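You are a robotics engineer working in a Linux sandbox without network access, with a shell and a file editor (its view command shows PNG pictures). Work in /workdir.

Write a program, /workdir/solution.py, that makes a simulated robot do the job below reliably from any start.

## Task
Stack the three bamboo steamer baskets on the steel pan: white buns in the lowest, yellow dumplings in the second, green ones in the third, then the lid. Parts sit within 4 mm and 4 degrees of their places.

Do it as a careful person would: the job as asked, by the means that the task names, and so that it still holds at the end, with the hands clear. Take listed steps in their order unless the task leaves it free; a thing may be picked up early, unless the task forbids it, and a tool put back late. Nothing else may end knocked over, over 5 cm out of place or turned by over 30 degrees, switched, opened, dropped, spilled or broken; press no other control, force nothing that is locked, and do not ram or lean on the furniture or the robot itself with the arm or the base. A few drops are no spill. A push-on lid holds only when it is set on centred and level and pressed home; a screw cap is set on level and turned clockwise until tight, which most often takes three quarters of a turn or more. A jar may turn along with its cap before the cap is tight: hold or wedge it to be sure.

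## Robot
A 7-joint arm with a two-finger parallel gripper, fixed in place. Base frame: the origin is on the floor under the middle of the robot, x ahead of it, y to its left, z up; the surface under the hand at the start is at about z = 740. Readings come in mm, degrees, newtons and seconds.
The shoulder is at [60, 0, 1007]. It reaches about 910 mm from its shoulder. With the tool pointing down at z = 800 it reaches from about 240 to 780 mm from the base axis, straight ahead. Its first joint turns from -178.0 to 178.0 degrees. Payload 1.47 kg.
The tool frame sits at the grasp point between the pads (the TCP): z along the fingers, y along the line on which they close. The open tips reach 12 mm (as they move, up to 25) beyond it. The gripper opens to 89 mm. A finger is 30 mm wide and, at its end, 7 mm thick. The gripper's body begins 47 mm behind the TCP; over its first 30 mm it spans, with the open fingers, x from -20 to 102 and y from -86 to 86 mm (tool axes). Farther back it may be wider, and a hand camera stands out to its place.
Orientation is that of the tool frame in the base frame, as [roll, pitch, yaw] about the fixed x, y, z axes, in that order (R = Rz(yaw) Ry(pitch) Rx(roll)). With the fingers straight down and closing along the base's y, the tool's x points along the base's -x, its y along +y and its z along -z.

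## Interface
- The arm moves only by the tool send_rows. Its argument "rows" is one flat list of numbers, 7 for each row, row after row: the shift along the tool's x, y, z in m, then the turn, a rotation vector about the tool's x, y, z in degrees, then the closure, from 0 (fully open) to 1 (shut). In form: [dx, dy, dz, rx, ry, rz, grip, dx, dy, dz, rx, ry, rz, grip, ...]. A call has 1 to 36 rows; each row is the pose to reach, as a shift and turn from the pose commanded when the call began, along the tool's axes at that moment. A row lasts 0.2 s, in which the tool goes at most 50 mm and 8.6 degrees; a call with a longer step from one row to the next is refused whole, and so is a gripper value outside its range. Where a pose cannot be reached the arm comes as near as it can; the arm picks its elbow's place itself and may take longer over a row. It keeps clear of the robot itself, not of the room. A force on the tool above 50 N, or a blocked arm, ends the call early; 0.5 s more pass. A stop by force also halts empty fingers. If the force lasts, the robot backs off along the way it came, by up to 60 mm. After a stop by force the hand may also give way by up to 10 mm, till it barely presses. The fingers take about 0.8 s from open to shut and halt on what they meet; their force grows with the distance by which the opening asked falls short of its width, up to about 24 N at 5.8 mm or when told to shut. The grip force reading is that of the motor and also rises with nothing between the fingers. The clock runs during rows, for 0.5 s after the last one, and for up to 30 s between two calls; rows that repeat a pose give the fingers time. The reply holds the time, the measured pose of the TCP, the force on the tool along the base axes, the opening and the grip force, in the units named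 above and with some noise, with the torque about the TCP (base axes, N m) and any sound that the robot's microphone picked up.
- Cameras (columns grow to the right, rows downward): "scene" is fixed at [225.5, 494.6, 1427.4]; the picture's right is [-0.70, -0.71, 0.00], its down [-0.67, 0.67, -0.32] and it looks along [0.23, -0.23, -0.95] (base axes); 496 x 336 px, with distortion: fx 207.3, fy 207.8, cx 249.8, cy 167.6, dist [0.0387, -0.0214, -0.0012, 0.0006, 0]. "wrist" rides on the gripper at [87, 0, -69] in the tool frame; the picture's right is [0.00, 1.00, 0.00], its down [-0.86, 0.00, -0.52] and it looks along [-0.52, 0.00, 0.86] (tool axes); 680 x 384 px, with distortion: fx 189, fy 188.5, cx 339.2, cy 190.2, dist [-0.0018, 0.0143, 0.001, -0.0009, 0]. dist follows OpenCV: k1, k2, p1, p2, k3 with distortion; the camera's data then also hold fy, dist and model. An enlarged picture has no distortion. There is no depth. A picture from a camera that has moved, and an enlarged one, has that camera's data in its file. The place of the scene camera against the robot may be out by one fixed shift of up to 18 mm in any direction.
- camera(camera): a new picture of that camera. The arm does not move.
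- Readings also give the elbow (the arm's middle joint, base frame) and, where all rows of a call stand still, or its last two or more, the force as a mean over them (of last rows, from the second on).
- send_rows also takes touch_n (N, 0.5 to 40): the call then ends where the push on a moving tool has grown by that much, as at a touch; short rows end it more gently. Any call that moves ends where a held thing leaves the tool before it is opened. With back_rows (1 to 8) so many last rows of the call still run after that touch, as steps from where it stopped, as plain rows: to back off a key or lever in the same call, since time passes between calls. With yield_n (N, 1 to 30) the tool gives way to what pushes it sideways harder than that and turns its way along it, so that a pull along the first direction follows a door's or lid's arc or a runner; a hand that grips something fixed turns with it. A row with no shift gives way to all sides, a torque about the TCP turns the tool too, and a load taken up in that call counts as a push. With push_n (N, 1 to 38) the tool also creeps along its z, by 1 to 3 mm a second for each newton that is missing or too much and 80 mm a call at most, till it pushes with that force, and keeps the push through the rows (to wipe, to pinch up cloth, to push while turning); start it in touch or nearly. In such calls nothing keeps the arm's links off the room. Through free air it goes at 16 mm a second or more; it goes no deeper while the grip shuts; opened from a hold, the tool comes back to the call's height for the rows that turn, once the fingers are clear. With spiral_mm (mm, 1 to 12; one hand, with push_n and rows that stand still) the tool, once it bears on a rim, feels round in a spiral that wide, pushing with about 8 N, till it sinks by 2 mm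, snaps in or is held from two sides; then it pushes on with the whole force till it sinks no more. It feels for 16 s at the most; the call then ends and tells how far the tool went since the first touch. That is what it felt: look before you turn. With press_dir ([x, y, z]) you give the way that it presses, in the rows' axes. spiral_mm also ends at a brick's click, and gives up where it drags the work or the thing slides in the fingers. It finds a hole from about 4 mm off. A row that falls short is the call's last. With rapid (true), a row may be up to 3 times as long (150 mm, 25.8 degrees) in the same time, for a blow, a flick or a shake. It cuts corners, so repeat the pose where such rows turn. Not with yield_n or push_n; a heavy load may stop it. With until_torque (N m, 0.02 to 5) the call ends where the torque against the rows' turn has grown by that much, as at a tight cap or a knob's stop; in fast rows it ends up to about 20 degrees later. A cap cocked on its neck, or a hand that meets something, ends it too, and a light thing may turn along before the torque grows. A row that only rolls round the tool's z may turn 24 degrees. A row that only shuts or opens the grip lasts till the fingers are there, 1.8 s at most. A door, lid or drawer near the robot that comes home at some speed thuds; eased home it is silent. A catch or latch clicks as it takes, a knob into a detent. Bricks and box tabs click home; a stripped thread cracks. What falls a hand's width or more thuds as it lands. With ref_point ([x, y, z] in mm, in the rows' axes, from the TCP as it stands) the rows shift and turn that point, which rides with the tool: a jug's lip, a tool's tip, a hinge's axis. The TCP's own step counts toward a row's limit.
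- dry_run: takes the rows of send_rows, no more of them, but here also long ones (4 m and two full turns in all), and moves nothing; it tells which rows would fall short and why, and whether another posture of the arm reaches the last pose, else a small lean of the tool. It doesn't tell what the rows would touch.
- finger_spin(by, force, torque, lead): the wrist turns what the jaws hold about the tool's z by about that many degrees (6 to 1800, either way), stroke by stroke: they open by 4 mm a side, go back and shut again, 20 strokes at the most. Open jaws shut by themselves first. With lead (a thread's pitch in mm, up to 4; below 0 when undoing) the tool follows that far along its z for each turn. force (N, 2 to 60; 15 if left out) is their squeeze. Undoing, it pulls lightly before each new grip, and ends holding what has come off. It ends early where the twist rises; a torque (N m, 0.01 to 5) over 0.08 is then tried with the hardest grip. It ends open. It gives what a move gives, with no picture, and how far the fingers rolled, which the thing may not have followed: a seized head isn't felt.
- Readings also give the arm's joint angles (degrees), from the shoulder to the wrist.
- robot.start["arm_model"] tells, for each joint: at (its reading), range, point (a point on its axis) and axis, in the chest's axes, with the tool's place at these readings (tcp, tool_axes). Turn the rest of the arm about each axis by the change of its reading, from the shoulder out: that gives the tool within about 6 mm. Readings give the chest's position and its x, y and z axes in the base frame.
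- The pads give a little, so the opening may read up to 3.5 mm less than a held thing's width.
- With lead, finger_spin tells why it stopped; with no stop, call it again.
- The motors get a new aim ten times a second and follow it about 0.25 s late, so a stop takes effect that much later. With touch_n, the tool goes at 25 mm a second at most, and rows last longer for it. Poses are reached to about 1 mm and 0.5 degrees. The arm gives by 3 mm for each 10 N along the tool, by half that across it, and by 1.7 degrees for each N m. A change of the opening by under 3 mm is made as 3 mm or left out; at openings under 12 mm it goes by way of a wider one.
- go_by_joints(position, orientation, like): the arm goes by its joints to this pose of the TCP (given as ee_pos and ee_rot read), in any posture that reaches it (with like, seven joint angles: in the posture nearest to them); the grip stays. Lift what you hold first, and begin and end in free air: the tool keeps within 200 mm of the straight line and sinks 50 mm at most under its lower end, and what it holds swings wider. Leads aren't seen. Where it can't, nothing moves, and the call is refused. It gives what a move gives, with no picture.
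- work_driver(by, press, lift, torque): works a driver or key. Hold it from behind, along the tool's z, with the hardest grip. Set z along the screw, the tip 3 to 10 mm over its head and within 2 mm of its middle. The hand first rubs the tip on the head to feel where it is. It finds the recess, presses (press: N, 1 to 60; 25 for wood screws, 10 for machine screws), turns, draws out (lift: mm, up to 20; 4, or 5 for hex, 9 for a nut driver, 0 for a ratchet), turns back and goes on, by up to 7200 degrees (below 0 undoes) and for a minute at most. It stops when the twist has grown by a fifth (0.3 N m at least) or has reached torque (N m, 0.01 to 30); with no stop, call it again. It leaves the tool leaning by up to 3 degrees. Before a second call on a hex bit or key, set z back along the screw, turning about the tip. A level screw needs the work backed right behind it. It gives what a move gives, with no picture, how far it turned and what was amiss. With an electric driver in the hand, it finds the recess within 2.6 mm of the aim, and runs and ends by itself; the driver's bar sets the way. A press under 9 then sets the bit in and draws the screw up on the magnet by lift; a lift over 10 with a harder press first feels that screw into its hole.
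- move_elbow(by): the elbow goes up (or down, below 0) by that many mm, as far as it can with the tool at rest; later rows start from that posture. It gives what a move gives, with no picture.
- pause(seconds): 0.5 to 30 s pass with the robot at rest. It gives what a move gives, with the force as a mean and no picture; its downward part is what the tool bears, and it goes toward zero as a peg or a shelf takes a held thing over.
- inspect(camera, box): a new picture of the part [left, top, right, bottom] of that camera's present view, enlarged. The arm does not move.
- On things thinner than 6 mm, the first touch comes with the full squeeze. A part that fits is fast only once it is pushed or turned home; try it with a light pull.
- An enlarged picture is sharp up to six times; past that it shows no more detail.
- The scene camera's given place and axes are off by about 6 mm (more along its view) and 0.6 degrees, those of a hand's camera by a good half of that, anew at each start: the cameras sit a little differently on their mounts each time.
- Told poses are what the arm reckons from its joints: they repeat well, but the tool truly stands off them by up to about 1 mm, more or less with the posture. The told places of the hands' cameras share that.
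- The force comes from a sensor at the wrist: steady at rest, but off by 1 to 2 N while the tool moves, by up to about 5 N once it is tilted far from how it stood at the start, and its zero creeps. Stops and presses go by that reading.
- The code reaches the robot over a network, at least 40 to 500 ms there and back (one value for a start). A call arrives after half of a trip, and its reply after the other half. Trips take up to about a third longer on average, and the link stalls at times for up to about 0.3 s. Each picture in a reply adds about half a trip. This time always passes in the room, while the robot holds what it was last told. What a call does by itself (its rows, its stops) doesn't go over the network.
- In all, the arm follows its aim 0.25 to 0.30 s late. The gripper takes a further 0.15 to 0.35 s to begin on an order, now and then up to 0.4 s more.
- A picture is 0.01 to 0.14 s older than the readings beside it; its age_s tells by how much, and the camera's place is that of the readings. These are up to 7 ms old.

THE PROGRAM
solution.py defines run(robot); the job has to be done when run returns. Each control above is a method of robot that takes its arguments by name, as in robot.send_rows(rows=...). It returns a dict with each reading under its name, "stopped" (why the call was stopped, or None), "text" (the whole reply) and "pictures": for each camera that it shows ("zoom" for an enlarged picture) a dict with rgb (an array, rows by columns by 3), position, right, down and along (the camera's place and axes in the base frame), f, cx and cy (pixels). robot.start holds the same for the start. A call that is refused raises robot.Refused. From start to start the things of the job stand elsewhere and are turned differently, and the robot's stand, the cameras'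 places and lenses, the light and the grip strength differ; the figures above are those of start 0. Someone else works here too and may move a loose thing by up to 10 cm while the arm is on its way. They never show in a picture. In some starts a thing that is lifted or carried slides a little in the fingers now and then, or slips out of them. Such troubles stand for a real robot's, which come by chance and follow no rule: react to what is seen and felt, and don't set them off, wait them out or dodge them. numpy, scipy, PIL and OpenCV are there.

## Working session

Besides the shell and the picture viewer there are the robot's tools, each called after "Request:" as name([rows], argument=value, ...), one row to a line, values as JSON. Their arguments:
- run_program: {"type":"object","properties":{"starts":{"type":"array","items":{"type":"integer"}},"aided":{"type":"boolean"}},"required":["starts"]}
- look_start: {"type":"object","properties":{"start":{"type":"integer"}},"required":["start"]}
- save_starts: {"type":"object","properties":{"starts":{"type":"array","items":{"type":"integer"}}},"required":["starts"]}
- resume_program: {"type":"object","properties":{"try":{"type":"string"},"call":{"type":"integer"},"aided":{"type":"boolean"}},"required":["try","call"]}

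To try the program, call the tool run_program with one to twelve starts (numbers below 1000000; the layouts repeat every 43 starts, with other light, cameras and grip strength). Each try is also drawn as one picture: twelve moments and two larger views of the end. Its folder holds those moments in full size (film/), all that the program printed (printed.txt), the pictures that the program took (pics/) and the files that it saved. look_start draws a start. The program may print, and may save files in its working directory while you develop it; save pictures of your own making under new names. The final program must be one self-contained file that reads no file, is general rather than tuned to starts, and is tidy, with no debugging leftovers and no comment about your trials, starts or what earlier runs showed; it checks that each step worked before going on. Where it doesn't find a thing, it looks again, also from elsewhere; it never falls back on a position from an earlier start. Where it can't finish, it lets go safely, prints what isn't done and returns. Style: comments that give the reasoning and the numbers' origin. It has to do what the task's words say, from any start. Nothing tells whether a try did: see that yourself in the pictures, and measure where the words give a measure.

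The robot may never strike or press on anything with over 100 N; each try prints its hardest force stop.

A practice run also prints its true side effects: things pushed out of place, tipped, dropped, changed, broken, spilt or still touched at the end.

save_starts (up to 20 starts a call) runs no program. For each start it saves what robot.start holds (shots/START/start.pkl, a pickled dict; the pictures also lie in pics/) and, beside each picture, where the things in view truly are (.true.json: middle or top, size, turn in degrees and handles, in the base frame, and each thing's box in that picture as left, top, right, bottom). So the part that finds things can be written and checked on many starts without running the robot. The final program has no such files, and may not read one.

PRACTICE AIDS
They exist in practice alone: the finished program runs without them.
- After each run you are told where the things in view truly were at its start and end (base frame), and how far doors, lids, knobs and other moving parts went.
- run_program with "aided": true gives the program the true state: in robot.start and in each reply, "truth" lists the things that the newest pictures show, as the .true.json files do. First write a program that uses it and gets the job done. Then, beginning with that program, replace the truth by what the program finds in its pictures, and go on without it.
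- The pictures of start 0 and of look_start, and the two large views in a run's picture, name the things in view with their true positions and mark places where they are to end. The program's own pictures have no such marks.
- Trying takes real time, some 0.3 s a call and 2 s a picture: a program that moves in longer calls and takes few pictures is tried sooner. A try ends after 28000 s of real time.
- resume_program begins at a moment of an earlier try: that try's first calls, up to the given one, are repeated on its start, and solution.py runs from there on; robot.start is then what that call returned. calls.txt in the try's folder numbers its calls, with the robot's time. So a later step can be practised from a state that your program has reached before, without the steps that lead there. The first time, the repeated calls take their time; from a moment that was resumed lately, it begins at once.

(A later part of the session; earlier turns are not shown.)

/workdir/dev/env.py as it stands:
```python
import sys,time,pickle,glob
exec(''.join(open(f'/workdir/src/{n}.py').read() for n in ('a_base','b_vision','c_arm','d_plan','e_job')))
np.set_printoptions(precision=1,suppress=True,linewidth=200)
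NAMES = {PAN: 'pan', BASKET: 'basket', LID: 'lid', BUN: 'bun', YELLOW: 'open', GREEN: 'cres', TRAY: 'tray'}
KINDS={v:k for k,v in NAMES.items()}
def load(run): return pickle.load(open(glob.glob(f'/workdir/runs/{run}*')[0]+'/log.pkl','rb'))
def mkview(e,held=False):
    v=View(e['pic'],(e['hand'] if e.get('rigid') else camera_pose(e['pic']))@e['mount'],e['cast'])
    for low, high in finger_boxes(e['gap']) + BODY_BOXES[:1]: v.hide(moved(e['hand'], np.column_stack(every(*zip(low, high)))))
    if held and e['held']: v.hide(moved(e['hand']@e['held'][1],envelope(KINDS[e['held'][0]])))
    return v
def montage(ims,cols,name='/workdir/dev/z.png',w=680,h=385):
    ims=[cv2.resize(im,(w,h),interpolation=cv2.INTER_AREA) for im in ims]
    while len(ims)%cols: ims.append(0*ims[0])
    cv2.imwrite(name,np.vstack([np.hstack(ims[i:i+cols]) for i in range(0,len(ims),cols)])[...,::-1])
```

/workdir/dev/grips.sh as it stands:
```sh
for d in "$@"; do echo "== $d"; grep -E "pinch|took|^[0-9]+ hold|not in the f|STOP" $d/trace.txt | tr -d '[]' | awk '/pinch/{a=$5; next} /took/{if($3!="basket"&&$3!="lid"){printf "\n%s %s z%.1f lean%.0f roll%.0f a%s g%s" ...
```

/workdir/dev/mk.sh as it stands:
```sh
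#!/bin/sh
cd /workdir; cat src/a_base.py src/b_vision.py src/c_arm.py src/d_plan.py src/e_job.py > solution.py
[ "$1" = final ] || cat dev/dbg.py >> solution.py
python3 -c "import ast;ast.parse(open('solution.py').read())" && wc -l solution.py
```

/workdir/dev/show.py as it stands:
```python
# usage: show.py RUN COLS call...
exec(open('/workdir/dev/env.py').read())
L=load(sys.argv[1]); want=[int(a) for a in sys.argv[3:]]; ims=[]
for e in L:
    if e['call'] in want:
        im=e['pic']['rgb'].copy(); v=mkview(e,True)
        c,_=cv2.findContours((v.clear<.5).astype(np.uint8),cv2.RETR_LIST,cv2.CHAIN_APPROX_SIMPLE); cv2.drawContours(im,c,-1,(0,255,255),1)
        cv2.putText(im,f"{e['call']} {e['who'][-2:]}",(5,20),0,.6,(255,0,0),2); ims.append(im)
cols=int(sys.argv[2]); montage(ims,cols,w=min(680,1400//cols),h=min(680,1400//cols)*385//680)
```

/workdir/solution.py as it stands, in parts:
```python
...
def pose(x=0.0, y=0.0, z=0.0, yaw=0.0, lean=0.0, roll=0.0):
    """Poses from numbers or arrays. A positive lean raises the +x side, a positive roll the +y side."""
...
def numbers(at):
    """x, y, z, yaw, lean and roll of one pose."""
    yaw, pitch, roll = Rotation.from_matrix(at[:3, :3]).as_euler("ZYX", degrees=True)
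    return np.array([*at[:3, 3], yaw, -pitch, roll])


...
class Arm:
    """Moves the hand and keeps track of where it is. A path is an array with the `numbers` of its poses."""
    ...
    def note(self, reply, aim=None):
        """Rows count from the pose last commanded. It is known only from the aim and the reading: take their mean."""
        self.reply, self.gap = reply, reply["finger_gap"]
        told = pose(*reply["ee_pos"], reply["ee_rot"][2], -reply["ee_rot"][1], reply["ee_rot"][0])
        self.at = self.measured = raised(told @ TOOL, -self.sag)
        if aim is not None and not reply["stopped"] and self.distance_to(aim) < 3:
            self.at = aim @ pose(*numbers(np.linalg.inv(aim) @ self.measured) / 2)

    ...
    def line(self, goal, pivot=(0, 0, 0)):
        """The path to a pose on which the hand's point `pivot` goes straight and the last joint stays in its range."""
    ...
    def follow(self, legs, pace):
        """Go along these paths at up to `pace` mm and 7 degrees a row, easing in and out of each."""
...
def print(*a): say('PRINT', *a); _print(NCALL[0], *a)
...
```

Request:
run_program(starts=[19,23,31,32,49,50], aided=true)

```text
start 19: the program ran to its end; ended at 1155 s after 644 calls; force stops 0; side effects: none; picture: runs/059_start19/film.png
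truly, at the start (base frame, mm): steel steamer pan middle [454.0, 419.0, 767.0], turned -7.0 degrees; bamboo basket middle [442.0, 164.0, 768.0], turned -39.0 degrees; pork bun middle [227.0, 675.0, 759.0], turned -39.0 degrees; pork bun middle [336.0, 616.0, 759.0], turned -27.0 degrees; pork bun middle [261.0, 608.0, 759.0], turned -15.0 degrees; bamboo basket middle [582.0, 282.0, 768.0], turned -25.0 degrees; open dumpling middle [189.0, 605.0, 760.0], turned -39.0 degrees; open dumpling middle [298.0, 546.0, 760.0], turned -27.0 degrees; open dumpling middle [156.0, 549.0, 760.0], turned -15.0 degrees; open dumpling middle [225.0, 543.0, 760.0], turned -3.0 degrees; bamboo basket middle [606.0, 40.0, 768.0], turned 29.0 degrees; crescent dumpling middle [255.0, 482.0, 758.0], turned -39.0 degrees; crescent dumpling middle [139.0, 479.0, 758.0], turned -27.0 degrees; crescent dumpling middle [212.0, 435.0, 758.0], turned -15.0 degrees; woven steamer lid middle [308.0, 310.0, 766.0], turned 138.0 degrees; blue dim sum tray middle [231.0, 553.0, 746.0], turned -29.0 degrees
truly, at the end (base frame, mm): steel steamer pan middle [454.0, 419.0, 767.0], turned -7.0 degrees; bamboo basket middle [442.0, 164.0, 768.0], turned -39.0 degrees; pork bun middle [451.0, 385.0, 812.0], turned 158.0 degrees; pork bun middle [428.0, 438.0, 812.0], turned 102.0 degrees; pork bun middle [412.0, 399.0, 821.0], turned -21.0 degrees; bamboo basket middle [453.0, 418.0, 814.0], turned -6.0 degrees; open dumpling middle [189.0, 605.0, 760.0], turned -39.0 degrees; open dumpling middle [297.0, 544.0, 760.0], turned -29.0 degrees; open dumpling middle [156.0, 549.0, 760.0], turned -15.0 degrees; open dumpling middle [201.0, 497.0, 760.0], turned -7.0 degrees; bamboo basket middle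 [606.0, 40.0, 768.0], turned 29.0 degrees; crescent dumpling middle [255.0, 482.0, 758.0], turned -39.0 degrees; crescent dumpling middle [139.0, 479.0, 758.0], turned -27.0 degrees; crescent dumpling middle [212.0, 435.0, 758.0], turned -15.0 degrees; woven steamer lid middle [308.0, 310.0, 766.0], turned 138.0 degrees; dim sum leaflet middle [618.0, 616.0, 873.0], turned -45.0 degrees
103 white bun: stopped in row 13: the held thing left the tool; the commanded pose is now the measured one; trying again
104 Putting it back: it is not in the fingers
148 Standing a white bun on a free spot first.
188 Standing a white bun on a free spot first.
230 Standing a white bun on a free spot first.
263 Standing a white bun on a free spot first.
289 Standing a white bun on a free spot first.
338 Standing a white bun on a free spot first.
400 Standing a white bun on a free spot first.
456 Standing a white bun on a free spot first.
506 Standing a white bun on a free spot first.
629 white bun: dropped on purpose; trying again
643 Stopped: the white bun does not get into its place. Not done: white bun, basket, yellow dumpling, basket, green dumpling, lid.
calls 644 pics 119 real 526 cpu 51

start 23: the program ran to its end; ended at 1049 s after 571 calls; force stops 0; side effects: none; picture: runs/059_start23/film.png
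truly, at the start (base frame, mm): steel steamer pan middle [454.0, 348.0, 767.0], turned -7.0 degrees; bamboo basket middle [457.0, 84.0, 768.0], turned -47.0 degrees; pork bun middle [234.0, 548.0, 759.0], turned -47.0 degrees; pork bun middle [334.0, 474.0, 759.0], turned -35.0 degrees; pork bun middle [258.0, 476.0, 759.0], turned -23.0 degrees; bamboo basket middle [592.0, 217.0, 768.0], turned -20.0 degrees; open dumpling middle [186.0, 484.0, 760.0], turned -47.0 degrees; open dumpling middle [286.0, 410.0, 760.0], turned -35.0 degrees; open dumpling middle [146.0, 433.0, 760.0], turned -23.0 degrees; open dumpling middle [214.0, 417.0, 760.0], turned -11.0 degrees; bamboo basket middle [631.0, -28.0, 768.0], turned 17.0 degrees; crescent dumpling middle [235.0, 353.0, 758.0], turned -47.0 degrees; crescent dumpling middle [120.0, 366.0, 758.0], turned -35.0 degrees; crescent dumpling middle [186.0, 312.0, 758.0], turned -23.0 degrees; woven steamer lid middle [337.0, 206.0, 766.0], turned 133.0 degrees; blue dim sum tray middle [221.0, 427.0, 746.0], turned -37.0 degrees
truly, at the end (base frame, mm): steel steamer pan middle [454.0, 348.0, 767.0], turned -7.0 degrees; bamboo basket middle [455.0, 347.0, 912.0], turned -9.0 degrees; pork bun middle [450.0, 315.0, 812.0], turned -113.0 degrees; pork bun middle [485.0, 360.0, 812.0], turned -11.0 degrees; bamboo basket middle [455.0, 347.0, 814.0], turned -7.0 degrees; open dumpling middle [424.0, 339.0, 862.0], turned -96.0 degrees; open dumpling middle [463.0, 317.0, 862.0], turned -40.0 degrees; open dumpling middle [485.0, 356.0, 862.0], turned -98.0 degrees; open dumpling middle [446.0, 379.0, 862.0], turned 179.0 degrees; bamboo basket middle [455.0, 347.0, 863.0], turned 171.0 degrees; crescent dumpling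 middle [450.0, 313.0, 909.0], turned -5.0 degrees; crescent dumpling middle [450.0, 356.0, 904.0], turned 40.0 degrees; crescent dumpling middle [186.0, 312.0, 758.0], turned -23.0 degrees; woven steamer lid middle [337.0, 206.0, 766.0], turned 133.0 degrees; dim sum leaflet middle [618.0, 527.0, 873.0], turned -47.0 degrees; blue dim sum tray middle [221.0, 427.0, 746.0], turned -37.0 degrees
137 white bun: dropped on purpose; trying again
167 Standing a white bun on a free spot first.
256 Standing a white bun on a free spot first.
344 yellow dumpling: dropped on purpose; trying again
378 Standing a yellow dumpling on a free spot first.
551 green dumpling: dropped on purpose; trying again
570 Stopped: there is no way to grip the green dumpling. Not done: green dumpling, lid.
calls 571 pics 127 real 476 cpu 42

start 31: the program ran to its end; ended at 1114 s after 565 calls; force stops 0; side effects: none; picture: runs/059_start31/film.png
truly, at the start (base frame, mm): steel steamer pan middle [419.0, 383.0, 767.0], turned -7.0 degrees; bamboo basket middle [427.0, 108.0, 768.0], turned -53.0 degrees; pork bun middle [166.0, 652.0, 759.0], turned -34.0 degrees; pork bun middle [279.0, 602.0, 759.0], turned -22.0 degrees; pork bun middle [205.0, 587.0, 759.0], turned -10.0 degrees; bamboo basket middle [549.0, 249.0, 768.0], turned -26.0 degrees; open dumpling middle [133.0, 579.0, 760.0], turned -34.0 degrees; open dumpling middle [247.0, 528.0, 760.0], turned -22.0 degrees; open dumpling middle [105.0, 520.0, 760.0], turned -10.0 degrees; open dumpling middle [175.0, 520.0, 760.0], turned 2.0 degrees; bamboo basket middle [645.0, 95.0, 768.0], turned -45.0 degrees; crescent dumpling middle [209.0, 462.0, 758.0], turned -34.0 degrees; crescent dumpling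 middle [95.0, 449.0, 758.0], turned -22.0 degrees; crescent dumpling middle [171.0, 411.0, 758.0], turned -10.0 degrees; woven steamer lid middle [271.0, 276.0, 766.0], turned 136.0 degrees; red gift box right front ear middle [-117.0, 614.0, 741.0], turned to -0.0 degrees (shut 90.0, open 0.0)
truly, at the end (base frame, mm): steel steamer pan middle [419.0, 383.0, 767.0], turned -7.0 degrees; bamboo basket middle [420.0, 384.0, 912.0], turned -8.0 degrees; pork bun middle [393.0, 403.0, 812.0], turned -11.0 degrees; pork bun middle [415.0, 352.0, 812.0], turned -126.0 degrees; pork bun middle [449.0, 397.0, 812.0], turned 43.0 degrees; bamboo basket middle [419.0, 384.0, 863.0], turned -6.0 degrees; open dumpling middle [427.0, 354.0, 862.0], turned 90.0 degrees; open dumpling middle [388.0, 375.0, 862.0], turned -116.0 degrees; open dumpling middle [411.0, 414.0, 862.0], turned -50.0 degrees; open dumpling middle [450.0, 393.0, 862.0], turned 150.0 degrees; bamboo basket middle [418.0, 384.0, 814.0], turned -7.0 degrees; crescent dumpling middle [451.0, 397.0, 909.0], turned 113.0 degrees; crescent dumpling middle [59.0, 463.0, 753.0], turned 80.0 degrees; crescent dumpling middle [415.0, 350.0, 909.0], turned -7.0 degrees; woven steamer lid middle [271.0, 276.0, 766.0], turned 136.0 degrees; dim sum leaflet middle [566.0, 573.0, 873.0], turned -44.0 degrees
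truly, parts that move: red gift box right front ear turns from 90 (shut) to 0 (open) degrees: -0 at the start, -0 to -0 on the way, -0 at the end
148 white bun: dropped on purpose; trying again
213 yellow dumpling: dropped on purpose; trying again
236 Standing a yellow dumpling on a free spot first.
262 Standing a yellow dumpling on a free spot first.
423 green dumpling: dropped on purpose; trying again
434 green dumpling: the fingers met something on the way down; trying again
473 green dumpling: the fingers met something on the way down; trying again
484 green dumpling: the fingers met something on the way down; trying again
495 green dumpling: the fingers met something on the way down; trying again
506 green dumpling: the fingers met something on the way down; trying again
517 green dumpling: the fingers met something on the way down; trying again
528 green dumpling: the fingers met something on the way down; trying again
539 green dumpling: the fingers met something on the way down; trying again
550 green dumpling: the fingers met something on the way down; trying again
561 green dumpling: the fingers met something on the way down; trying again
564 Stopped: the green dumpling does not get into its place. Not done: green dumpling, lid.
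calls 565 pics 145 real 485 cpu 38

start 32: the program ran to its end; ended at 857 s after 435 calls; force stops 0; side effects: none; picture: runs/059_start32/film.png
truly, at the start (base frame, mm): steel steamer pan middle [348.0, 454.0, 767.0], turned -7.0 degrees; bamboo basket middle [352.0, 185.0, 768.0], turned -47.0 degrees; pork bun middle [139.0, 674.0, 759.0], turned -54.0 degrees; pork bun middle [228.0, 588.0, 759.0], turned -42.0 degrees; pork bun middle [154.0, 600.0, 759.0], turned -30.0 degrees; bamboo basket middle [486.0, 323.0, 768.0], turned -20.0 degrees; open dumpling middle [84.0, 617.0, 760.0], turned -54.0 degrees; open dumpling middle [172.0, 531.0, 760.0], turned -42.0 degrees; open dumpling middle [37.0, 572.0, 760.0], turned -30.0 degrees; open dumpling middle [102.0, 547.0, 760.0], turned -18.0 degrees; bamboo basket middle [590.0, 155.0, 768.0], turned 136.0 degrees; crescent dumpling middle [114.0, 481.0, 758.0], turned -54.0 degrees; crescent dumpling middle [2.0, 509.0, 758.0], turned -42.0 degrees; crescent dumpling middle [60.0, 447.0, 758.0], turned -30.0 degrees; woven steamer lid middle [215.0, 305.0, 766.0], turned 134.0 degrees; blue dim sum tray middle [110.0, 556.0, 746.0], turned -44.0 degrees
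truly, at the end (base frame, mm): steel steamer pan middle [348.0, 454.0, 767.0], turned -7.0 degrees; bamboo basket middle [348.0, 453.0, 912.0], turned -8.0 degrees; bamboo basket middle [349.0, 453.0, 863.0], turned -6.0 degrees; bamboo basket middle [348.0, 454.0, 814.0], turned 174.0 degrees; woven steamer lid middle [349.0, 454.0, 959.0], turned 173.0 degrees; dim sum leaflet middle [528.0, 630.0, 873.0], turned -42.0 degrees; blue dim sum tray middle [110.0, 556.0, 746.0], turned -44.0 degrees
45 basket: it is no longer where it was; trying again
123 white bun: dropped on purpose; trying again
189 yellow dumpling: dropped on purpose; trying again
336 green dumpling: dropped on purpose; trying again
357 Standing a green dumpling on a free spot first.
416 lid: it is no longer where it was; trying again
435 Done: the steamer is stacked and closed.
calls 435 pics 123 real 381 cpu 30

start 49: the program ran to its end; ended at 1387 s after 618 calls; force stops 0; side effects: none; picture: runs/059_start49/film.png
truly, at the start (base frame, mm): steel steamer pan middle [560.0, 454.0, 767.0], turned -7.0 degrees; bamboo basket middle [561.0, 190.0, 768.0], turned -43.0 degrees; pork bun middle [360.0, 666.0, 759.0], turned -60.0 degrees; pork bun middle [439.0, 570.0, 759.0], turned -48.0 degrees; pork bun middle [366.0, 591.0, 759.0], turned -36.0 degrees; bamboo basket middle [701.0, 328.0, 768.0], turned -25.0 degrees; open dumpling middle [298.0, 615.0, 760.0], turned -60.0 degrees; open dumpling middle [377.0, 519.0, 760.0], turned -48.0 degrees; open dumpling middle [247.0, 575.0, 760.0], turned -36.0 degrees; open dumpling middle [309.0, 543.0, 760.0], turned -24.0 degrees; bamboo basket middle [756.0, 125.0, 768.0], turned -141.0 degrees; crescent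 dumpling middle [314.0, 476.0, 758.0], turned -60.0 degrees; crescent dumpling middle [206.0, 516.0, 758.0], turned -48.0 degrees; crescent dumpling middle [257.0, 448.0, 758.0], turned -36.0 degrees; woven steamer lid middle [450.0, 307.0, 766.0], turned 138.0 degrees; blue dim sum tray middle [318.0, 551.0, 746.0], turned -50.0 degrees
truly, at the end (base frame, mm): steel steamer pan middle [560.0, 454.0, 767.0], turned -7.0 degrees; bamboo basket middle [561.0, 190.0, 768.0], turned -43.0 degrees; pork bun middle [557.0, 421.0, 812.0], turned 98.0 degrees; pork bun middle [535.0, 473.0, 812.0], turned 109.0 degrees; pork bun middle [590.0, 466.0, 812.0], turned -120.0 degrees; bamboo basket middle [560.0, 452.0, 814.0], turned -6.0 degrees; open dumpling middle [308.0, 601.0, 760.0], turned 158.0 degrees; open dumpling middle [377.0, 519.0, 760.0], turned -48.0 degrees; open dumpling middle [247.0, 575.0, 760.0], turned -36.0 degrees; open dumpling middle [309.0, 543.0, 760.0], turned -24.0 degrees; bamboo basket middle [560.0, 453.0, 863.0], turned -7.0 degrees; crescent dumpling middle [314.0, 476.0, 758.0], turned -60.0 degrees; crescent dumpling middle [206.0, 516.0, 758.0], turned -48.0 degrees; crescent dumpling middle [257.0, 448.0, 758.0], turned -36.0 degrees; woven steamer lid middle [450.0, 307.0, 766.0], turned 138.0 degrees; dim sum leaflet middle [727.0, 625.0, 873.0], turned -48.0 degrees
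153 white bun: dropped on purpose; trying again
240 yellow dumpling: dropped on purpose; trying again
263 Standing a yellow dumpling on a free spot first.
289 Standing a yellow dumpling on a free spot first.
316 Standing a yellow dumpling on a free spot first.
343 Standing a yellow dumpling on a free spot first.
369 Standing a yellow dumpling on a free spot first.
395 Standing a yellow dumpling on a free spot first.
421 Standing a yellow dumpling on a free spot first.
447 Standing a yellow dumpling on a free spot first.
473 Standing a yellow dumpling on a free spot first.
506 Standing a yellow dumpling on a free spot first.
540 Standing a yellow dumpling on a free spot first.
573 Standing a yellow dumpling on a free spot first.
599 Standing a yellow dumpling on a free spot first.
617 Stopped: the yellow dumpling does not get into its place. Not done: yellow dumpling, basket, green dumpling, lid.
calls 618 pics 158 real 582 cpu 54

start 50: the program ran to its end; ended at 1399 s after 679 calls; force stops 0; side effects: none; picture: runs/059_start50/film.png
truly, at the start (base frame, mm): steel steamer pan middle [489.0, 313.0, 767.0], turned -7.0 degrees; bamboo basket middle [512.0, 76.0, 768.0], turned -44.0 degrees; pork bun middle [265.0, 547.0, 759.0], turned -55.0 degrees; pork bun middle [353.0, 460.0, 759.0], turned -43.0 degrees; pork bun middle [279.0, 473.0, 759.0], turned -31.0 degrees; bamboo basket middle [663.0, 175.0, 768.0], turned -144.0 degrees; open dumpling middle [209.0, 491.0, 760.0], turned -55.0 degrees; open dumpling middle [296.0, 403.0, 760.0], turned -43.0 degrees; open dumpling middle [161.0, 446.0, 760.0], turned -31.0 degrees; open dumpling middle [226.0, 421.0, 760.0], turned -19.0 degrees; bamboo basket middle [655.0,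 -70.0, 768.0], turned -42.0 degrees; crescent dumpling middle [238.0, 354.0, 758.0], turned -55.0 degrees; crescent dumpling middle [126.0, 384.0, 758.0], turned -43.0 degrees; crescent dumpling middle [184.0, 321.0, 758.0], turned -31.0 degrees; woven steamer lid middle [313.0, 223.0, 766.0], turned 134.0 degrees; blue dim sum tray middle [235.0, 429.0, 746.0], turned -45.0 degrees
truly, at the end (base frame, mm): steel steamer pan middle [489.0, 313.0, 767.0], turned -7.0 degrees; bamboo basket middle [490.0, 313.0, 912.0], turned -6.0 degrees; pork bun middle [464.0, 332.0, 812.0], turned -48.0 degrees; pork bun middle [485.0, 281.0, 812.0], turned 87.0 degrees; pork bun middle [519.0, 325.0, 812.0], turned -115.0 degrees; bamboo basket middle [489.0, 313.0, 814.0], turned 172.0 degrees; open dumpling middle [459.0, 304.0, 862.0], turned 30.0 degrees; open dumpling middle [498.0, 282.0, 862.0], turned 27.0 degrees; open dumpling middle [481.0, 344.0, 862.0], turned -80.0 degrees; open dumpling middle [520.0, 322.0, 862.0], turned 92.0 degrees; bamboo basket middle [489.0, 313.0, 863.0], turned -7.0 degrees; crescent dumpling middle [486.0, 279.0, 909.0], turned -7.0 degrees; crescent dumpling middle [242.0, 468.0, 753.0], turned 157.0 degrees; crescent dumpling middle [184.0, 321.0, 758.0], turned -31.0 degrees; woven steamer lid middle [313.0, 223.0, 766.0], turned 134.0 degrees; dim sum leaflet middle [741.0, 399.0, 873.0], turned -47.0 degrees
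64 basket: it is no longer where it was; trying again
155 white bun: stopped in row 6: the held thing left the tool; the commanded pose is now the measured one; trying again
242 yellow dumpling: dropped on purpose; trying again
266 Standing a yellow dumpling on a free spot first.
418 green dumpling: dropped on purpose; trying again
431 green dumpling: it is not in the fingers; trying again
443 green dumpling: stopped in row 3: the held thing left the tool; the commanded pose is now the measured one; trying again
444 Putting it back: it is not in the fingers
457 green dumpling: it is not in the fingers; trying again
477 Standing a green dumpling on a free spot first.
504 Standing a green dumpling on a free spot first.
530 Standing a green dumpling on a free spot first.
556 Standing a green dumpling on a free spot first.
582 Standing a green dumpling on a free spot first.
583 green dumpling: stopped in row 8: the held thing left the tool; the commanded pose is now the measured one; trying again
608 Standing a green dumpling on a free spot first.
634 Standing a green dumpling on a free spot first.
660 Standing a green dumpling on a free spot first.
678 Stopped: the green dumpling does not get into its place. Not done: green dumpling, lid.
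calls 679 pics 184 real 617 cpu 56
```

```bash
cd /workdir; cat > dev/tr.sh <<'E'
# tr.sh RUN from to
awk -v a=$2 -v b=$3 '/^[0-9]/{p=($1>=a && $1<=b)} p && !/review|scan|miss |offset|STOP stopped in row 2: the held/' runs/$1/trace.txt | sed 's/array//; s/  */ /g' | cut -c1-150
E
sh dev/tr.sh 059_start19 100 345; echo; sh dev/tr.sh 059_start49 236 345
```

```text
102 pinch True asked 41.1 41.5 0.3
102 took bun [228.9 673.6 771.3 -29.9 -5. -0.2] tw -106 st 614 gap 41.5 F 0.3 width 44.0
103 STOP stopped in row 13: the held thing left the tool; the commanded pose is now the measured one [0.2, -0.2, -0.4] 41.3
103 PRINT white bun: stopped in row 13: the held thing left the tool; the commanded pose is now the measured one; trying again
104 PRINT Putting it back: it is not in the fingers
105 NEW pork bun [307.0, 572.0, 867.0] yaw -5.0 tilt 1
106 NEW pork bun [447.0, 599.0, 756.0] yaw -75.0 tilt 148
106 NEW pork bun [336.0, 620.0, 759.0] yaw -24.0 tilt 0
117 examine [442. 602.7 755.5] (([446.5, 598.5, 755.5]), 'err [-0.5 -0.5 -0.5] yaw 0.0 tilt 140.8/148')
117 fetch bun [ 437.9 603.3 767.5 -111. ] err [-0.5 -0.5 -0.5] yaw 0.0 tilt 140.8/148
117 grip cost 23.6 
119 down short -0.8 [0.8, 0.0, 0.1] [441.7 601.2 771.9 -28.9 10. -0.1] tw -86 st 635 xy 0.1
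148 pinch True asked 41.1 41.5 0.2
148 took bun [441.3 601.4 771.6 -28.9 10. -0.1] tw -87 st 635 gap 41.5 F 0.2 width 44.0
148 PRINT Standing a white bun on a free spot first.
150 down short -0.3 [1.1, -0.3, 0.3] [337.6 423.3 770.7 -1.6 29.8 0.2] tw -58 st 380 xy 0.6
151 release tilt 121 err [-1.3 -0.2 -1.3] yaw 0.0 tilt 120.9/125
152 NEW pork bun [315.0, 424.0, 757.0] yaw -59.0 tilt 125
164 examine [309.7 425.8 755.5] (([315.1, 424.4, 757.4]), 'err [0.1 0.4 0.4] yaw 0.0 tilt 120.4/125')
166 fetch bun [301.7 424. 765.2 93.4] err [0.1 0.4 0.4] yaw 0.0 tilt 120.4/125
166 grip cost 12.7 
168 down short -0.6 [0.6, -0.3, 0.0] [ 308.9 424.6 772.7 -178.3 -10.1 0.2] tw 122 st 396 xy 0.5
188 pinch True asked 41.4 41.5 0.8
188 took bun [ 308.8 424.6 773. -178.3 -10.1 0.2] tw 122 st 396 gap 41.5 F 0.8 width 43.9
188 PRINT Standing a white bun on a free spot first.
190 down short 0.3 [0.9, -0.4, 0.0] [338.1 423.4 773.6 178.1 -19.9 -0.2] tw 121 st 392 xy 0.3
191 release tilt 111 err [-3.5 0.6 -3.5] yaw 0.0 tilt 110.5/125
204 examine [310.5 425.6 755.5] (([316.2, 424.4, 757.8]), 'err [0.2 0.4 0.8] yaw 0.0 tilt 116.8/125')
206 fetch bun [302.4 424.3 764.8 97.4] err [0.2 0.4 0.8] yaw 0.0 tilt 116.8/125
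206 grip cost 12.9 
208 down short -0.9 [1.1, -0.5, -0.2] [306.7 424.4 774.5 0.6 20. -0.1] tw -59 st 379 xy 0.2
230 pinch True asked 41.3 41.5 0.9
230 took bun [306.6 424.4 774.4 0.6 20. -0.1] tw -59 st 379 gap 41.5 F 0.9 width 43.8
230 PRINT Standing a white bun on a free spot first.
232 down short 0.4 [1.3, -0.3, -0.1] [337.3 423.7 774.4 -1.5 30.2 -0. ] tw -58 st 380 xy 0.3
233 release tilt 107 err [-3.6 0.2 -2.1] yaw 0.0 tilt 106.6/125
234 NEW pork bun [320.0, 424.0, 757.0] yaw -62.0 tilt 125
246 examine [313.4 426.2 755.5] (([319.3, 424. , 756.9]), 'err [-0.7 0. -0.1] yaw 0.0 tilt 120.3/125')
248 fetch bun [305.9 424.3 764.8 -95.1] err [-0.7 0. -0.1] yaw 0.0 tilt 120.3/125
248 grip cost 14.6 
250 down short -0.8 [1.1, -0.4, 0.2] [310.6 424.5 771.5 178.8 -20.2 0. ] tw 119 st 382 xy 0.3
263 pinch True asked 41.8 42.0 0.3
263 took bun [310.6 424.6 771.6 178.8 -20.2 0. ] tw 119 st 382 gap 42.0 F 0.3 width 44.0
263 PRINT Standing a white bun on a free spot first.
265 down short 0.1 [1.3, -0.4, 0.2] [339.3 423.5 772.7 178.3 -20.2 -0.1] tw 122 st 393 xy 0.5
266 release tilt 120 err [-4.2 0.2 -3. ] yaw 0.0 tilt 120.1/125
279 examine [309.8 425.2 755.5] (([315.2, 423.7, 757.1]), 'err [ 0.2 -0.3 0.1] yaw 0.0 tilt 120.3/125')
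281 fetch bun [ 301.8 424.1 764.9 -100.3] err [ 0.2 -0.3 0.1] yaw 0.0 tilt 120.3/125
281 grip cost 14.3 
283 down short -1.4 [1.1, -0.8, -0.2] [302.1 423.9 772.6 -1.5 30.1 -0.3] tw -62 st 370 xy 0.7
289 pinch True asked 42.0 42.0 0.8
289 took bun [302.3 423.7 772.7 -1.7 30. 0.3] tw -62 st 368 gap 42.0 F 0.8 width 43.9
289 PRINT Standing a white bun on a free spot first.
291 down short 0.9 [1.2, -0.6, -0.5] [339.8 423.6 774.4 -1.5 30.1 -0.3] tw -58 st 382 xy 0.4
292 release tilt 120 err [-2.5 0.2 -4.3] yaw 0.0 tilt 120.3/125
305 examine [310.5 425.2 755.5] (([317.2, 423.4, 758.1]), 'err [0.2 0.4 1.1] yaw 0.0 tilt 114.2/125')
307 fetch bun [303.1 423.3 764.4 91.1] err [0.2 0.4 1.1] yaw 0.0 tilt 114.2/125
307 grip cost 17.9 
309 down short -1.3 [0.6, -0.1, -0.1] [312.3 423.2 772.5 0.7 -0. 0.1] tw -58 st 417 xy 0.6
332 STOP stopped in row 1: the held thing left the tool; the commanded pose is now the measured one [0.2, -0.4, -0.4] 41.3
338 pinch True asked 41.1 41.3 0.6
338 took bun [312.3 423.4 772.9 0.7 -0. 0.1] tw -59 st 417 gap 41.3 F 0.6 width 44.0
338 PRINT Standing a white bun on a free spot first.
340 down short 0.4 [0.2, -0.1, 0.7] [233.1 671. 776.2 134.9 29.9 0.1] tw 59 st 565 xy 0.5
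341 release tilt 84 err [ 0.1 -0.2 -1.9] yaw 0.0 tilt 84.3/87
342 NEW pork bun [238.0, 665.0, 765.0] yaw 38.0 tilt 87

237 pinch True asked 31.7 32.5 0.8
237 took open [297.1 613.2 780.8 45.1 5. -0.1] tw -24 st 562 gap 32.5 F 0.8 width 33.0
237 DROP yellow dumpling basket [574.7 448.6 892. ]
239 NEW open dumpling [551.0, 435.0, 863.0] yaw -59.0 tilt 90
240 PRINT yellow dumpling: dropped on purpose; trying again
245 HOME [63.1, -2.4, 3.4, 103.5, 0.2, 78.7, -113.7] [245.0, 429.7, 1065.5]
255 examine [552.2 433.6 862. ] (([551.1, 434.7, 862.8]), 'err [ 0.1 -0.3 -0.2] yaw 0.0 tilt 90.2/90')
255 grip cost 6.6 
257 down short 0.3 [0.4, 0.0, 0.1] [551.2 434.7 877.7 31.5 -0. -0.2] tw -10 st 592 xy 0.1
263 pinch True asked 31.7 32.5 0.7
263 took open [551.3 434.8 877.9 31.5 -0. -0.2] tw -10 st 592 gap 32.5 F 0.7 width 33.0
263 PRINT Standing a yellow dumpling on a free spot first.
265 down short 0.0 [0.5, 0.0, -0.3] [301.8 604.1 774.7 -22. -30. 0.3] tw -90 st 585 xy 0.4
266 release tilt 60 err [ 5.7 -2.1 -2. ] yaw 0.0 tilt 59.8/74
267 NEW open dumpling [297.0, 608.0, 760.0] yaw -113.0 tilt 90
279 examine [298.2 610.4 756. ] (([299.4, 608.6, 759.8]), 'err [ 1.4 -1.4 -0.2] yaw 0.0 tilt 91.8/90')
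281 fetch open [284.6 614.7 760.3 67.5] err [ 1.4 -1.4 -0.2] yaw 0.0 tilt 91.8/90
281 grip cost 4.0 
283 down short -0.3 [0.4, -0.3, -0.2] [307.5 604.8 774.8 -22.1 -30. -0.1] tw -90 st 590 xy 0.4
289 pinch True asked 31.7 31.9 0.5
289 took open [307.7 604.7 775. -22.4 -30. -0.1] tw -90 st 590 gap 31.9 F 0.5 width 33.0
289 PRINT Standing a yellow dumpling on a free spot first.
291 down short -0.1 [0.4, -0.3, 0.1] [309.9 603.6 777.3 67.5 30.1 -0.2] tw 0 st 467 xy 0.6
292 release tilt 32 err [0.2 0.6 0.9] yaw 0.0 tilt 31.8/159
305 examine [311.7 610.1 756. ] (([311.6, 608. , 761.4]), 'err [ 0.6 -0. 0.4] yaw 0.0 tilt 157.6/159')
307 fetch open [314.3 613.5 776.2 149.7] err [ 0.6 -0. 0.4] yaw 0.0 tilt 157.6/159
307 grip cost 9.8 
309 down short -0.2 [0.6, -0.3, 0.1] [308.8 601.5 773.7 64.4 29.9 0.1] tw -3 st 466 xy 0.4
316 pinch True asked 31.6 32.5 0.2
316 took open [309.1 601.8 773.5 64.5 30.3 -0.2] tw -3 st 465 gap 32.5 F 0.2 width 32.9
316 PRINT Standing a yellow dumpling on a free spot first.
318 down short 0.3 [0.2, -0.3, -0.2] [313.5 600.2 776.2 6.1 -10.1 -0.2] tw -61 st 599 xy 0.6
319 release tilt 118 err [-1.6 0.1 1. ] yaw 0.0 tilt 117.6/86
320 NEW open dumpling [342.0, 603.0, 760.0] yaw -84.0 tilt 90
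332 examine [342.9 603.6 756. ] (([342.4, 602.7, 759.6]), 'err [ 0.4 -0.3 -0.4] yaw 0.0 tilt 91.7/90')
334 fetch open [358.4 604.3 760. -86.9] err [ 0.4 -0.3 -0.4] yaw 0.0 tilt 91.7/90
334 grip cost 5.7 
337 down short 0.1 [0.7, -0.3, 0.2] [ 339.7 601.9 774.1 -174.3 -10. 0.1] tw 121 st 568 xy 0.5
343 pinch True asked 31.7 32.5 0.5
343 took open [ 339.7 601.9 774.2 -174.3 -10. 0.1] tw 121 st 568 gap 32.5 F 0.5 width 33.0
343 PRINT Standing a yellow dumpling on a free spot first.
345 down short 0.0 [0.8, -0.1, 0.4] [310.5 606.3 775.2 67.4 30. 0.3] tw -0 st 470 xy 0.2
```

```bash
cd /workdir; sh dev/tr.sh 059_start50 415 535; echo; sh dev/tr.sh 059_start31 420 486; echo; sh dev/tr.sh 059_start32 334 375;  python3 dev/show.py 059_start49 3 273 275 277 279 299 301 303 305 249
```

```text
415 pinch True asked 26.9 26.8 0.9
415 took cres [125.6 384.1 771. -42.4 0.1 -0. ] tw -123 st 314 gap 26.8 F 0.9 width 28.0
415 DROP green dumpling basket [476.2 306. 941. ]
417 NEW crescent dumpling [460.0, 328.0, 904.0] yaw 42.0 tilt 119
418 PRINT green dumpling: dropped on purpose; trying again
421 grip cost 17.3 
423 down short 0.4 [-0.2, 0.2, -0.7] [464.1 324.5 922.9 41. 0.1 3.8] tw 2 st 472 xy 0.3
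429 pinch True asked 26.9 27.3 0.4
429 took cres [464. 324.6 923.2 41.1 -0. 4. ] tw 2 st 472 gap 27.3 F 0.4 width 28.0
431 PRINT green dumpling: it is not in the fingers; trying again
434 grip cost 24.5 
436 down short -0.5 [0.0, 0.3, -0.6] [465.2 324.1 922. 41.7 0.1 3.8] tw 3 st 472 xy 0.6
442 pinch True asked 26.9 27.5 1.2
442 took cres [465.3 324. 922. 41.7 0.1 3.8] tw 3 st 472 gap 27.5 F 1.2 width 28.0
443 STOP stopped in row 3: the held thing left the tool; the commanded pose is now the measured one [-0.1, -0.3, -1.2] 26.8
443 PRINT green dumpling: stopped in row 3: the held thing left the tool; the commanded pose is now the measured one; trying again
444 PRINT Putting it back: it is not in the fingers
447 grip cost 33.4 
449 down short 2.0 touch [0.1, 0.2, -1.4] [462.6 321.4 924.1 40. -0. 0.1] tw 1 st 469 xy 0.2
455 pinch True asked 26.9 27.3 0.5
455 took cres [463. 321.7 924.8 40. -0. 0.1] tw 1 st 469 gap 27.3 F 0.5 width 28.0
457 PRINT green dumpling: it is not in the fingers; trying again
468 examine [462.4 320.6 909. ] (([461.9, 325.1, 903.6]), 'err [-1.1 0.1 -0.4] yaw 0.2 tilt 122.3/119')
468 grip cost 13.9 
470 down short -1.5 [0.0, 0.3, -1.2] [468.5 317.4 923.3 -49.6 -0. -0.2] tw -87 st 471 xy 0.1
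477 pinch True asked 49.4 49.9 0.7
477 took cres [468.6 317.4 923.7 -49.6 -0. -0.1] tw -87 st 471 gap 49.9 F 0.7 width 50.5
477 PRINT Standing a green dumpling on a free spot first.
479 down short 0.2 [-0.2, 0.7, -0.8] [242.2 472.2 771.4 69. -0. -0.1] tw 0 st 430 xy 0.1
480 release tilt 122 err [ 1. 1.2 -5.1] yaw 2.0 tilt 122.3/119
481 NEW crescent dumpling [243.0, 475.0, 753.0] yaw 157.0 tilt 119
494 examine [244. 476.2 754. ] (([243.3, 474.3, 753.4]), 'err [ 0.3 -0.7 0.4] yaw 0.8 tilt 117.4/119')
496 fetch cres [247.8 485.9 759.8 157.8] err [ 0.3 -0.7 0.4] yaw 0.8 tilt 117.4/119
496 grip cost 5.8 
498 down short -1.1 [0.4, -0.4, 0.0] [243.7 475.2 770.1 67.8 29.9 -0.2] tw -1 st 326 xy 0.3
504 pinch True asked 49.4 49.3 2.0
504 took cres [243.2 475.8 771. 67.7 30.1 0. ] tw -1 st 326 gap 49.3 F 2.0 width 50.5
504 PRINT Standing a green dumpling on a free spot first.
506 STOP stopped in row 21: the held thing left the tool; the commanded pose is now the measured one [-0.2, 0.6, -0.6] 49.3
506 down short 0.2 touch [-0.2, 0.6, -0.6] [242.7 474. 770.8 69.3 -0. 0. ] tw 0 st 432 xy 0.4
507 release tilt 87 err [-0.8 -1.2 -7.1] yaw 0.8 tilt 87.4/72
520 examine [239.2 465.8 754. ] (([237.8, 463.9, 753.8]), 'err [-0.2 -0.1 0.8] yaw 0.5 tilt 117.4/119')
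522 fetch cres [242.3 475.5 760.3 157.5] err [-0.2 -0.1 0.8] yaw 0.5 tilt 117.4/119
522 grip cost 7.8 
524 down short -1.7 [-0.3, 0.1, -0.8] [240.2 469.8 772.1 67.6 10. -0.1] tw -1 st 385 xy 0.5
530 pinch True asked 49.4 49.3 0.7
530 took cres [240.2 469.8 772.4 67.6 10. -0.1] tw -1 st 385 gap 49.3 F 0.7 width 50.5
530 PRINT Standing a green dumpling on a free spot first.
532 down short 0.7 [-0.5, 0.2, -0.5] [243.5 473.5 771.2 68.5 -0.2 -0.1] tw -0 st 433 xy 0.6
533 release tilt 108 err [ 1.5 1.7 -1.9] yaw 2.2 tilt 107.5/119

420 pinch True asked 26.9 27.4 0.8
420 took cres [ 94.7 449.8 771.4 -21.4 0.5 0.1] tw -107 st 376 gap 27.4 F 0.8 width 28.0
420 DROP green dumpling tray [ 94.7 449.8 744. ]
422 NEW crescent dumpling [59.0, 459.0, 753.0] yaw 81.0 tilt 119
423 PRINT green dumpling: dropped on purpose; trying again
428 fetch cres [ 61.8 457.9 744. -98.1] err [ 2.8 -1.1 5. ] yaw -179.1 tilt 0.0/119
428 grip cost 73.0 BLOCKED
434 down short 4.7 touch [0.1, -0.3, 0.7] [ 62. 459.7 775.8 81. -0. 0. ] tw -9 st 384 xy 0.3
434 PRINT green dumpling: the fingers met something on the way down; trying again
439 fetch cres [170.4 410.5 744. -8.9] err [-0.6 -0.5 0. ] yaw 1.1 tilt 0.0/0
439 grip cost 14.5 
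443 down short 0.1 [0.0, 0.2, 0.2] [171.5 411.2 771.2 -9.6 -0. 0. ] tw -84 st 350 xy 0.6
456 pinch True asked 26.6 26.6 0.5
456 took cres [171.5 411.2 771.3 -9.6 -0. 0. ] tw -84 st 350 gap 26.6 F 0.5 width 28.0
458 hold 26.6 0.0 err [ 0.3 0.2 -0.1] yaw 0.7 tilt 10.1/10
461 down short -0.1 [-0.3, -0.3, 0.1] [416. 354.9 925. -7.3 -0.3 -9.8] tw -52 st 493 xy 0.4
467 fetch cres [ 61.9 458.4 744. -98.3] err [ 2.9 -0.6 5. ] yaw -179.3 tilt 0.0/119
467 grip cost 80.2 BLOCKED
473 down short 4.9 touch [-0.4, -0.2, 0.4] [ 62. 459.5 776. 82.3 -0.1 0. ] tw -7 st 384 xy 0.5
473 PRINT green dumpling: the fingers met something on the way down; trying again
478 fetch cres [ 61.5 459. 744. -98.7] err [ 2.5 -1. 5. ] yaw -179.7 tilt 0.0/119
478 grip cost 90.6 BLOCKED
484 down short 4.9 touch [-0.3, 0.0, 0.1] [ 61.9 460.6 776. 82.2 -0. 0.1] tw -8 st 385 xy 0.6
484 PRINT green dumpling: the fingers met something on the way down; trying again

335 NEW crescent dumpling [137.0, 462.0, 756.0] yaw -151.0 tilt 143
336 PRINT green dumpling: dropped on purpose; trying again
349 examine [139.2 458.7 754. ] (([136.4, 462.4, 756.3]), 'err [-0.6 0.4 0.3] yaw -0.4 tilt 139.9/143')
349 fetch cres [ 139.5 453.9 767. -151.4] err [-0.6 0.4 0.3] yaw -0.4 tilt 139.9/143
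349 grip cost 8.4 
351 down short -0.3 [0.2, -0.3, 0.3] [133. 466.7 781.7 118.4 -29.9 0.1] tw 37 st 507 xy 0.5
357 pinch True asked 49.6 49.3 0.7
357 took cres [132.8 466.8 781.9 118.4 -29.9 0.1] tw 37 st 507 gap 49.3 F 0.7 width 50.7
357 PRINT Standing a green dumpling on a free spot first.
359 STOP stopped in row 22: the held thing left the tool; the commanded pose is now the measured one [-0.8, -0.7, 1.0] 49.3
359 down short -0.1 touch [-0.8, -0.7, 1.0] [101.3 536.6 778. 85.9 9.9 0. ] tw 0 st 421 xy 0.5
360 release tilt 100 err [ 1.2 -1.5 -14.5] yaw -3.2 tilt 100.3/45
361 NEW crescent dumpling [100.0, 515.0, 758.0] yaw 174.0 tilt 0
369 fetch cres [100.6 514.7 744. 174.6] err [ 0.6 -0.3 0. ] yaw 0.6 tilt 0.0/0
369 grip cost 7.8 
373 down short 0.3 [0.0, -0.5, -0.4] [100.5 515.1 771.4 -6.1 -0.2 -0.1] tw -92 st 441 xy 0.0
```

View /workdir/dev/z.png

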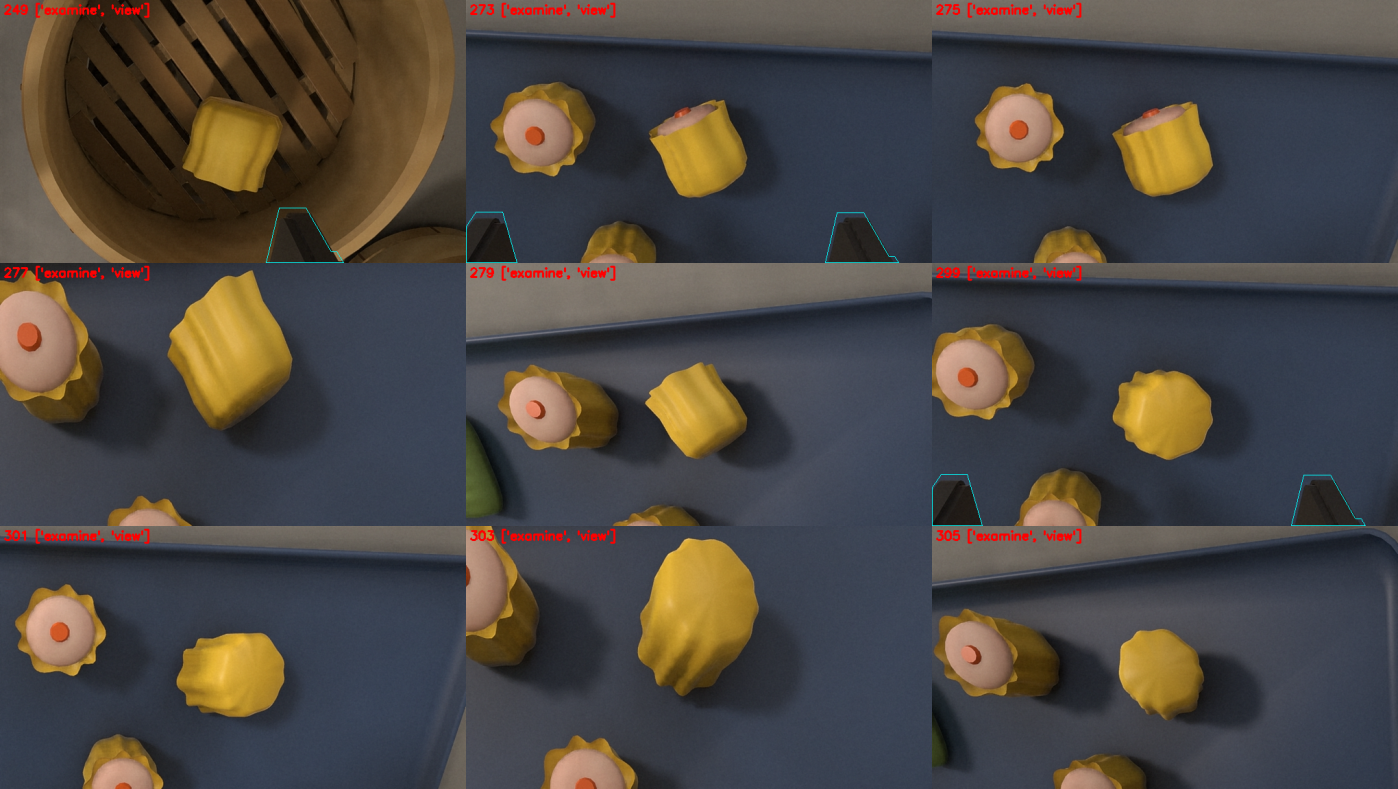

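```bash
cd /workdir; sh dev/grips.sh runs/059_start19 runs/044_start19 | cut -c1-100 | head -32; sh dev/grips.sh runs/044* runs/051* runs/055* runs/058* | grep -E " bun | open " | awk '{l=$4; sub("lean","",l); l=int(l/5+100.5)*5-500; k=$2 " lean" l " " $6; n[k]++; if($0~/LOST/) lost[k]++} END{for(k in n) print k,n[k],lost[k]+0}' | sort
```

```text
== runs/059_start19
 STOP@81 STOP@89
102 bun z771.3 lean-5 roll-0 a41.1 g41.5 STOP@103 LOST STOP@134 STOP@142
148 bun z771.6 lean10 roll-0 a41.1 g41.5
188 bun z773.0 lean-10 roll0 a41.4 g41.5 STOP@216 STOP@224
230 bun z774.4 lean20 roll-0 a41.3 g41.5
263 bun z771.6 lean-20 roll0 a41.8 g42.0
289 bun z772.7 lean30 roll0 a42.0 g42.0 STOP@332
338 bun z772.9 lean-0 roll0 a41.1 g41.3 STOP@380
400 bun z776.9 lean-10 roll-0 a40.0 g40.3 STOP@403 STOP@443
456 bun z775.6 lean20 roll0 a40.6 g40.8 STOP@491 STOP@500
506 bun z780.9 lean-0 roll0 a41.1 g41.3 STOP@545 STOP@553
566 bun z771.3 lean-5 roll-0 a40.0 g40.3 ok(0.2 0.2 -0. tilt 0.0/0)
588 bun z771.0 lean-5 roll-0 a42.1 g42.5 ok(-0.4 0.1 -0.4 tilt 4.9/5) STOP@613
626 bun z770.5 lean5 roll0 a41.5 g41.5
== runs/044_start19
 STOP@80
100 bun z772.2 lean-5 roll-0 a41.1 g41.3 LOST STOP@112 STOP@120
126 bun z771.2 lean5 roll-0 a41.8 g42.5 ok(-0.5 0.1 0.1 tilt 0.2/0)
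148 bun z771.6 lean5 roll0 a42.1 g42.5 ok(0.2 -0.1 -0.2 tilt 0.3/1)
170 bun z773.3 lean10 roll-0 a42.1 g42.5 ok(-0.3 0.2 1.4 tilt 4.9/5)
211 open z780.7 lean-5 roll0 a31.7 g31.9 ok(-0.9 -0.4 0.4 tilt 0.2/0)
232 open z781.8 lean10 roll-0 a31.7 g31.9 ok(0.3 0.5 -0.1 tilt 0.4/0)
253 open z780.7 lean-5 roll-0 a31.7 g31.9 ok(-0.5 -0.3 0.4 tilt 0.1/0)
274 open z780.0 lean-0 roll0 a31.7 g31.9 ok(-0.3 0.2 0.7 tilt 0.2/0)
317 cres z771.3 lean0 roll-0 a26.9 g27.1 ok(-0.8 0. -0.4 tilt 9.8/10)
338 cres z771.8 lean0 roll-0 a26.9 g27.1 ok(0.3 -0.2 -0.5 tilt 10.2/10)
360 cres z771.5 lean-0 roll-0 a26.9 g27.1 ok(-0.7 -0.7 -0.4 tilt 9.8/10)
bun lean-10 a41.9 1 0
bun lean-5 a40.0 3 0
bun lean-5 a40.6 4 0
bun lean-5 a41.1 8 1
bun lean-5 a41.5 17 0
bun lean-5 a41.8 13 0
bun lean-5 a42.1 34 2
bun lean0 a41.5 1 0
bun lean10 a41.1 1 0
bun lean10 a41.8 1 0
bun lean10 a42.1 5 0
bun lean15 a40.6 1 0
bun lean15 a41.5 4 0
bun lean15 a42.1 6 0
bun lean20 a40.6 2 0
bun lean20 a42.1 2 0
bun lean5 a40.0 1 0
bun lean5 a41.8 2 0
bun lean5 a42.1 6 0
open lean-5 a31.4 4 0
open lean-5 a31.7 39 1
open lean0 a30.2 1 0
open lean0 a31.1 1 0
open lean0 a31.4 9 0
open lean0 a31.7 62 0
open lean10 a31.4 2 0
open lean10 a31.7 11 1
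open lean15 a31.4 1 0
open lean15 a31.7 4 0
open lean25 a31.7 1 0
open lean5 a31.4 1 0
open lean5 a31.7 9 0
```

```bash
cd /workdir; sed -n 188,193p runs/059_start19/calls.txt; python3 - <<'E'
import numpy as np
np.set_printoptions(precision=1,suppress=True,linewidth=200)
J=np.load('runs/059_start19/joints.npy')
for r in J:
    if r[0] in (149,150,151,152,189,190,191,192,231,232,233,339,340,341): print(r[0],r[8:])
E
cat > dev/e27.py <<'E'

def run(robot):
    np.set_printoptions(precision=1,suppress=True,linewidth=200)
    arm=Arm.__new__(Arm); arm.robot=robot; arm.asked_gap=41.4; arm.sag=0.0; arm.shoulder=np.array([60,0,1007.]); arm.note(robot.start)
    base=arm.measured; print(numbers(base))
    def where(tag):
        T=[t for t in robot.camera(camera='wrist')['truth'] if 'bun' in t['name'] and t['centre'][1]<470]
        print(tag,numbers(arm.measured)[:3],arm.reply['force'],arm.gap,[(t['centre'],t['tilt'],t['foot_top_z']) for t in T])
    where('start')
    for dz in (0,-2,-4):
        for dx in (0,-5,-10,-15,-20,-10,0):
            arm.follow([arm.line(pose(dx,0,dz)@base)],3); where((dz,dx))
E
sh dev/mk.sh final; cat dev/e27.py >> solution.py
```

```text
188 333.9 s send_rows
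189 338.3 s send_rows
190 343.4 s send_rows
191 348.1 s send_rows
192 349.6 s send_rows
193 351.7 s send_rows
149.0 [337.1 423.8 816.5]
150.0 [337.6 423.3 771. ]
151.0 [303.7 424.2 769.1]
152.0 [304.  424.3 769.3]
189.0 [338.3 422.9 817.8]
190.0 [338.1 423.4 773.9]
191.0 [303.6 424.8 768.1]
192.0 [303.6 424.8 768.1]
231.0 [337.4 423.8 818.9]
232.0 [337.3 423.7 774.7]
233.0 [304.  424.5 769.9]
339.0 [233.3 670.5 821.1]
340.0 [233.1 671.  776.5]
341.0 [246.3 656.6 773.8]
1691 solution.py
```

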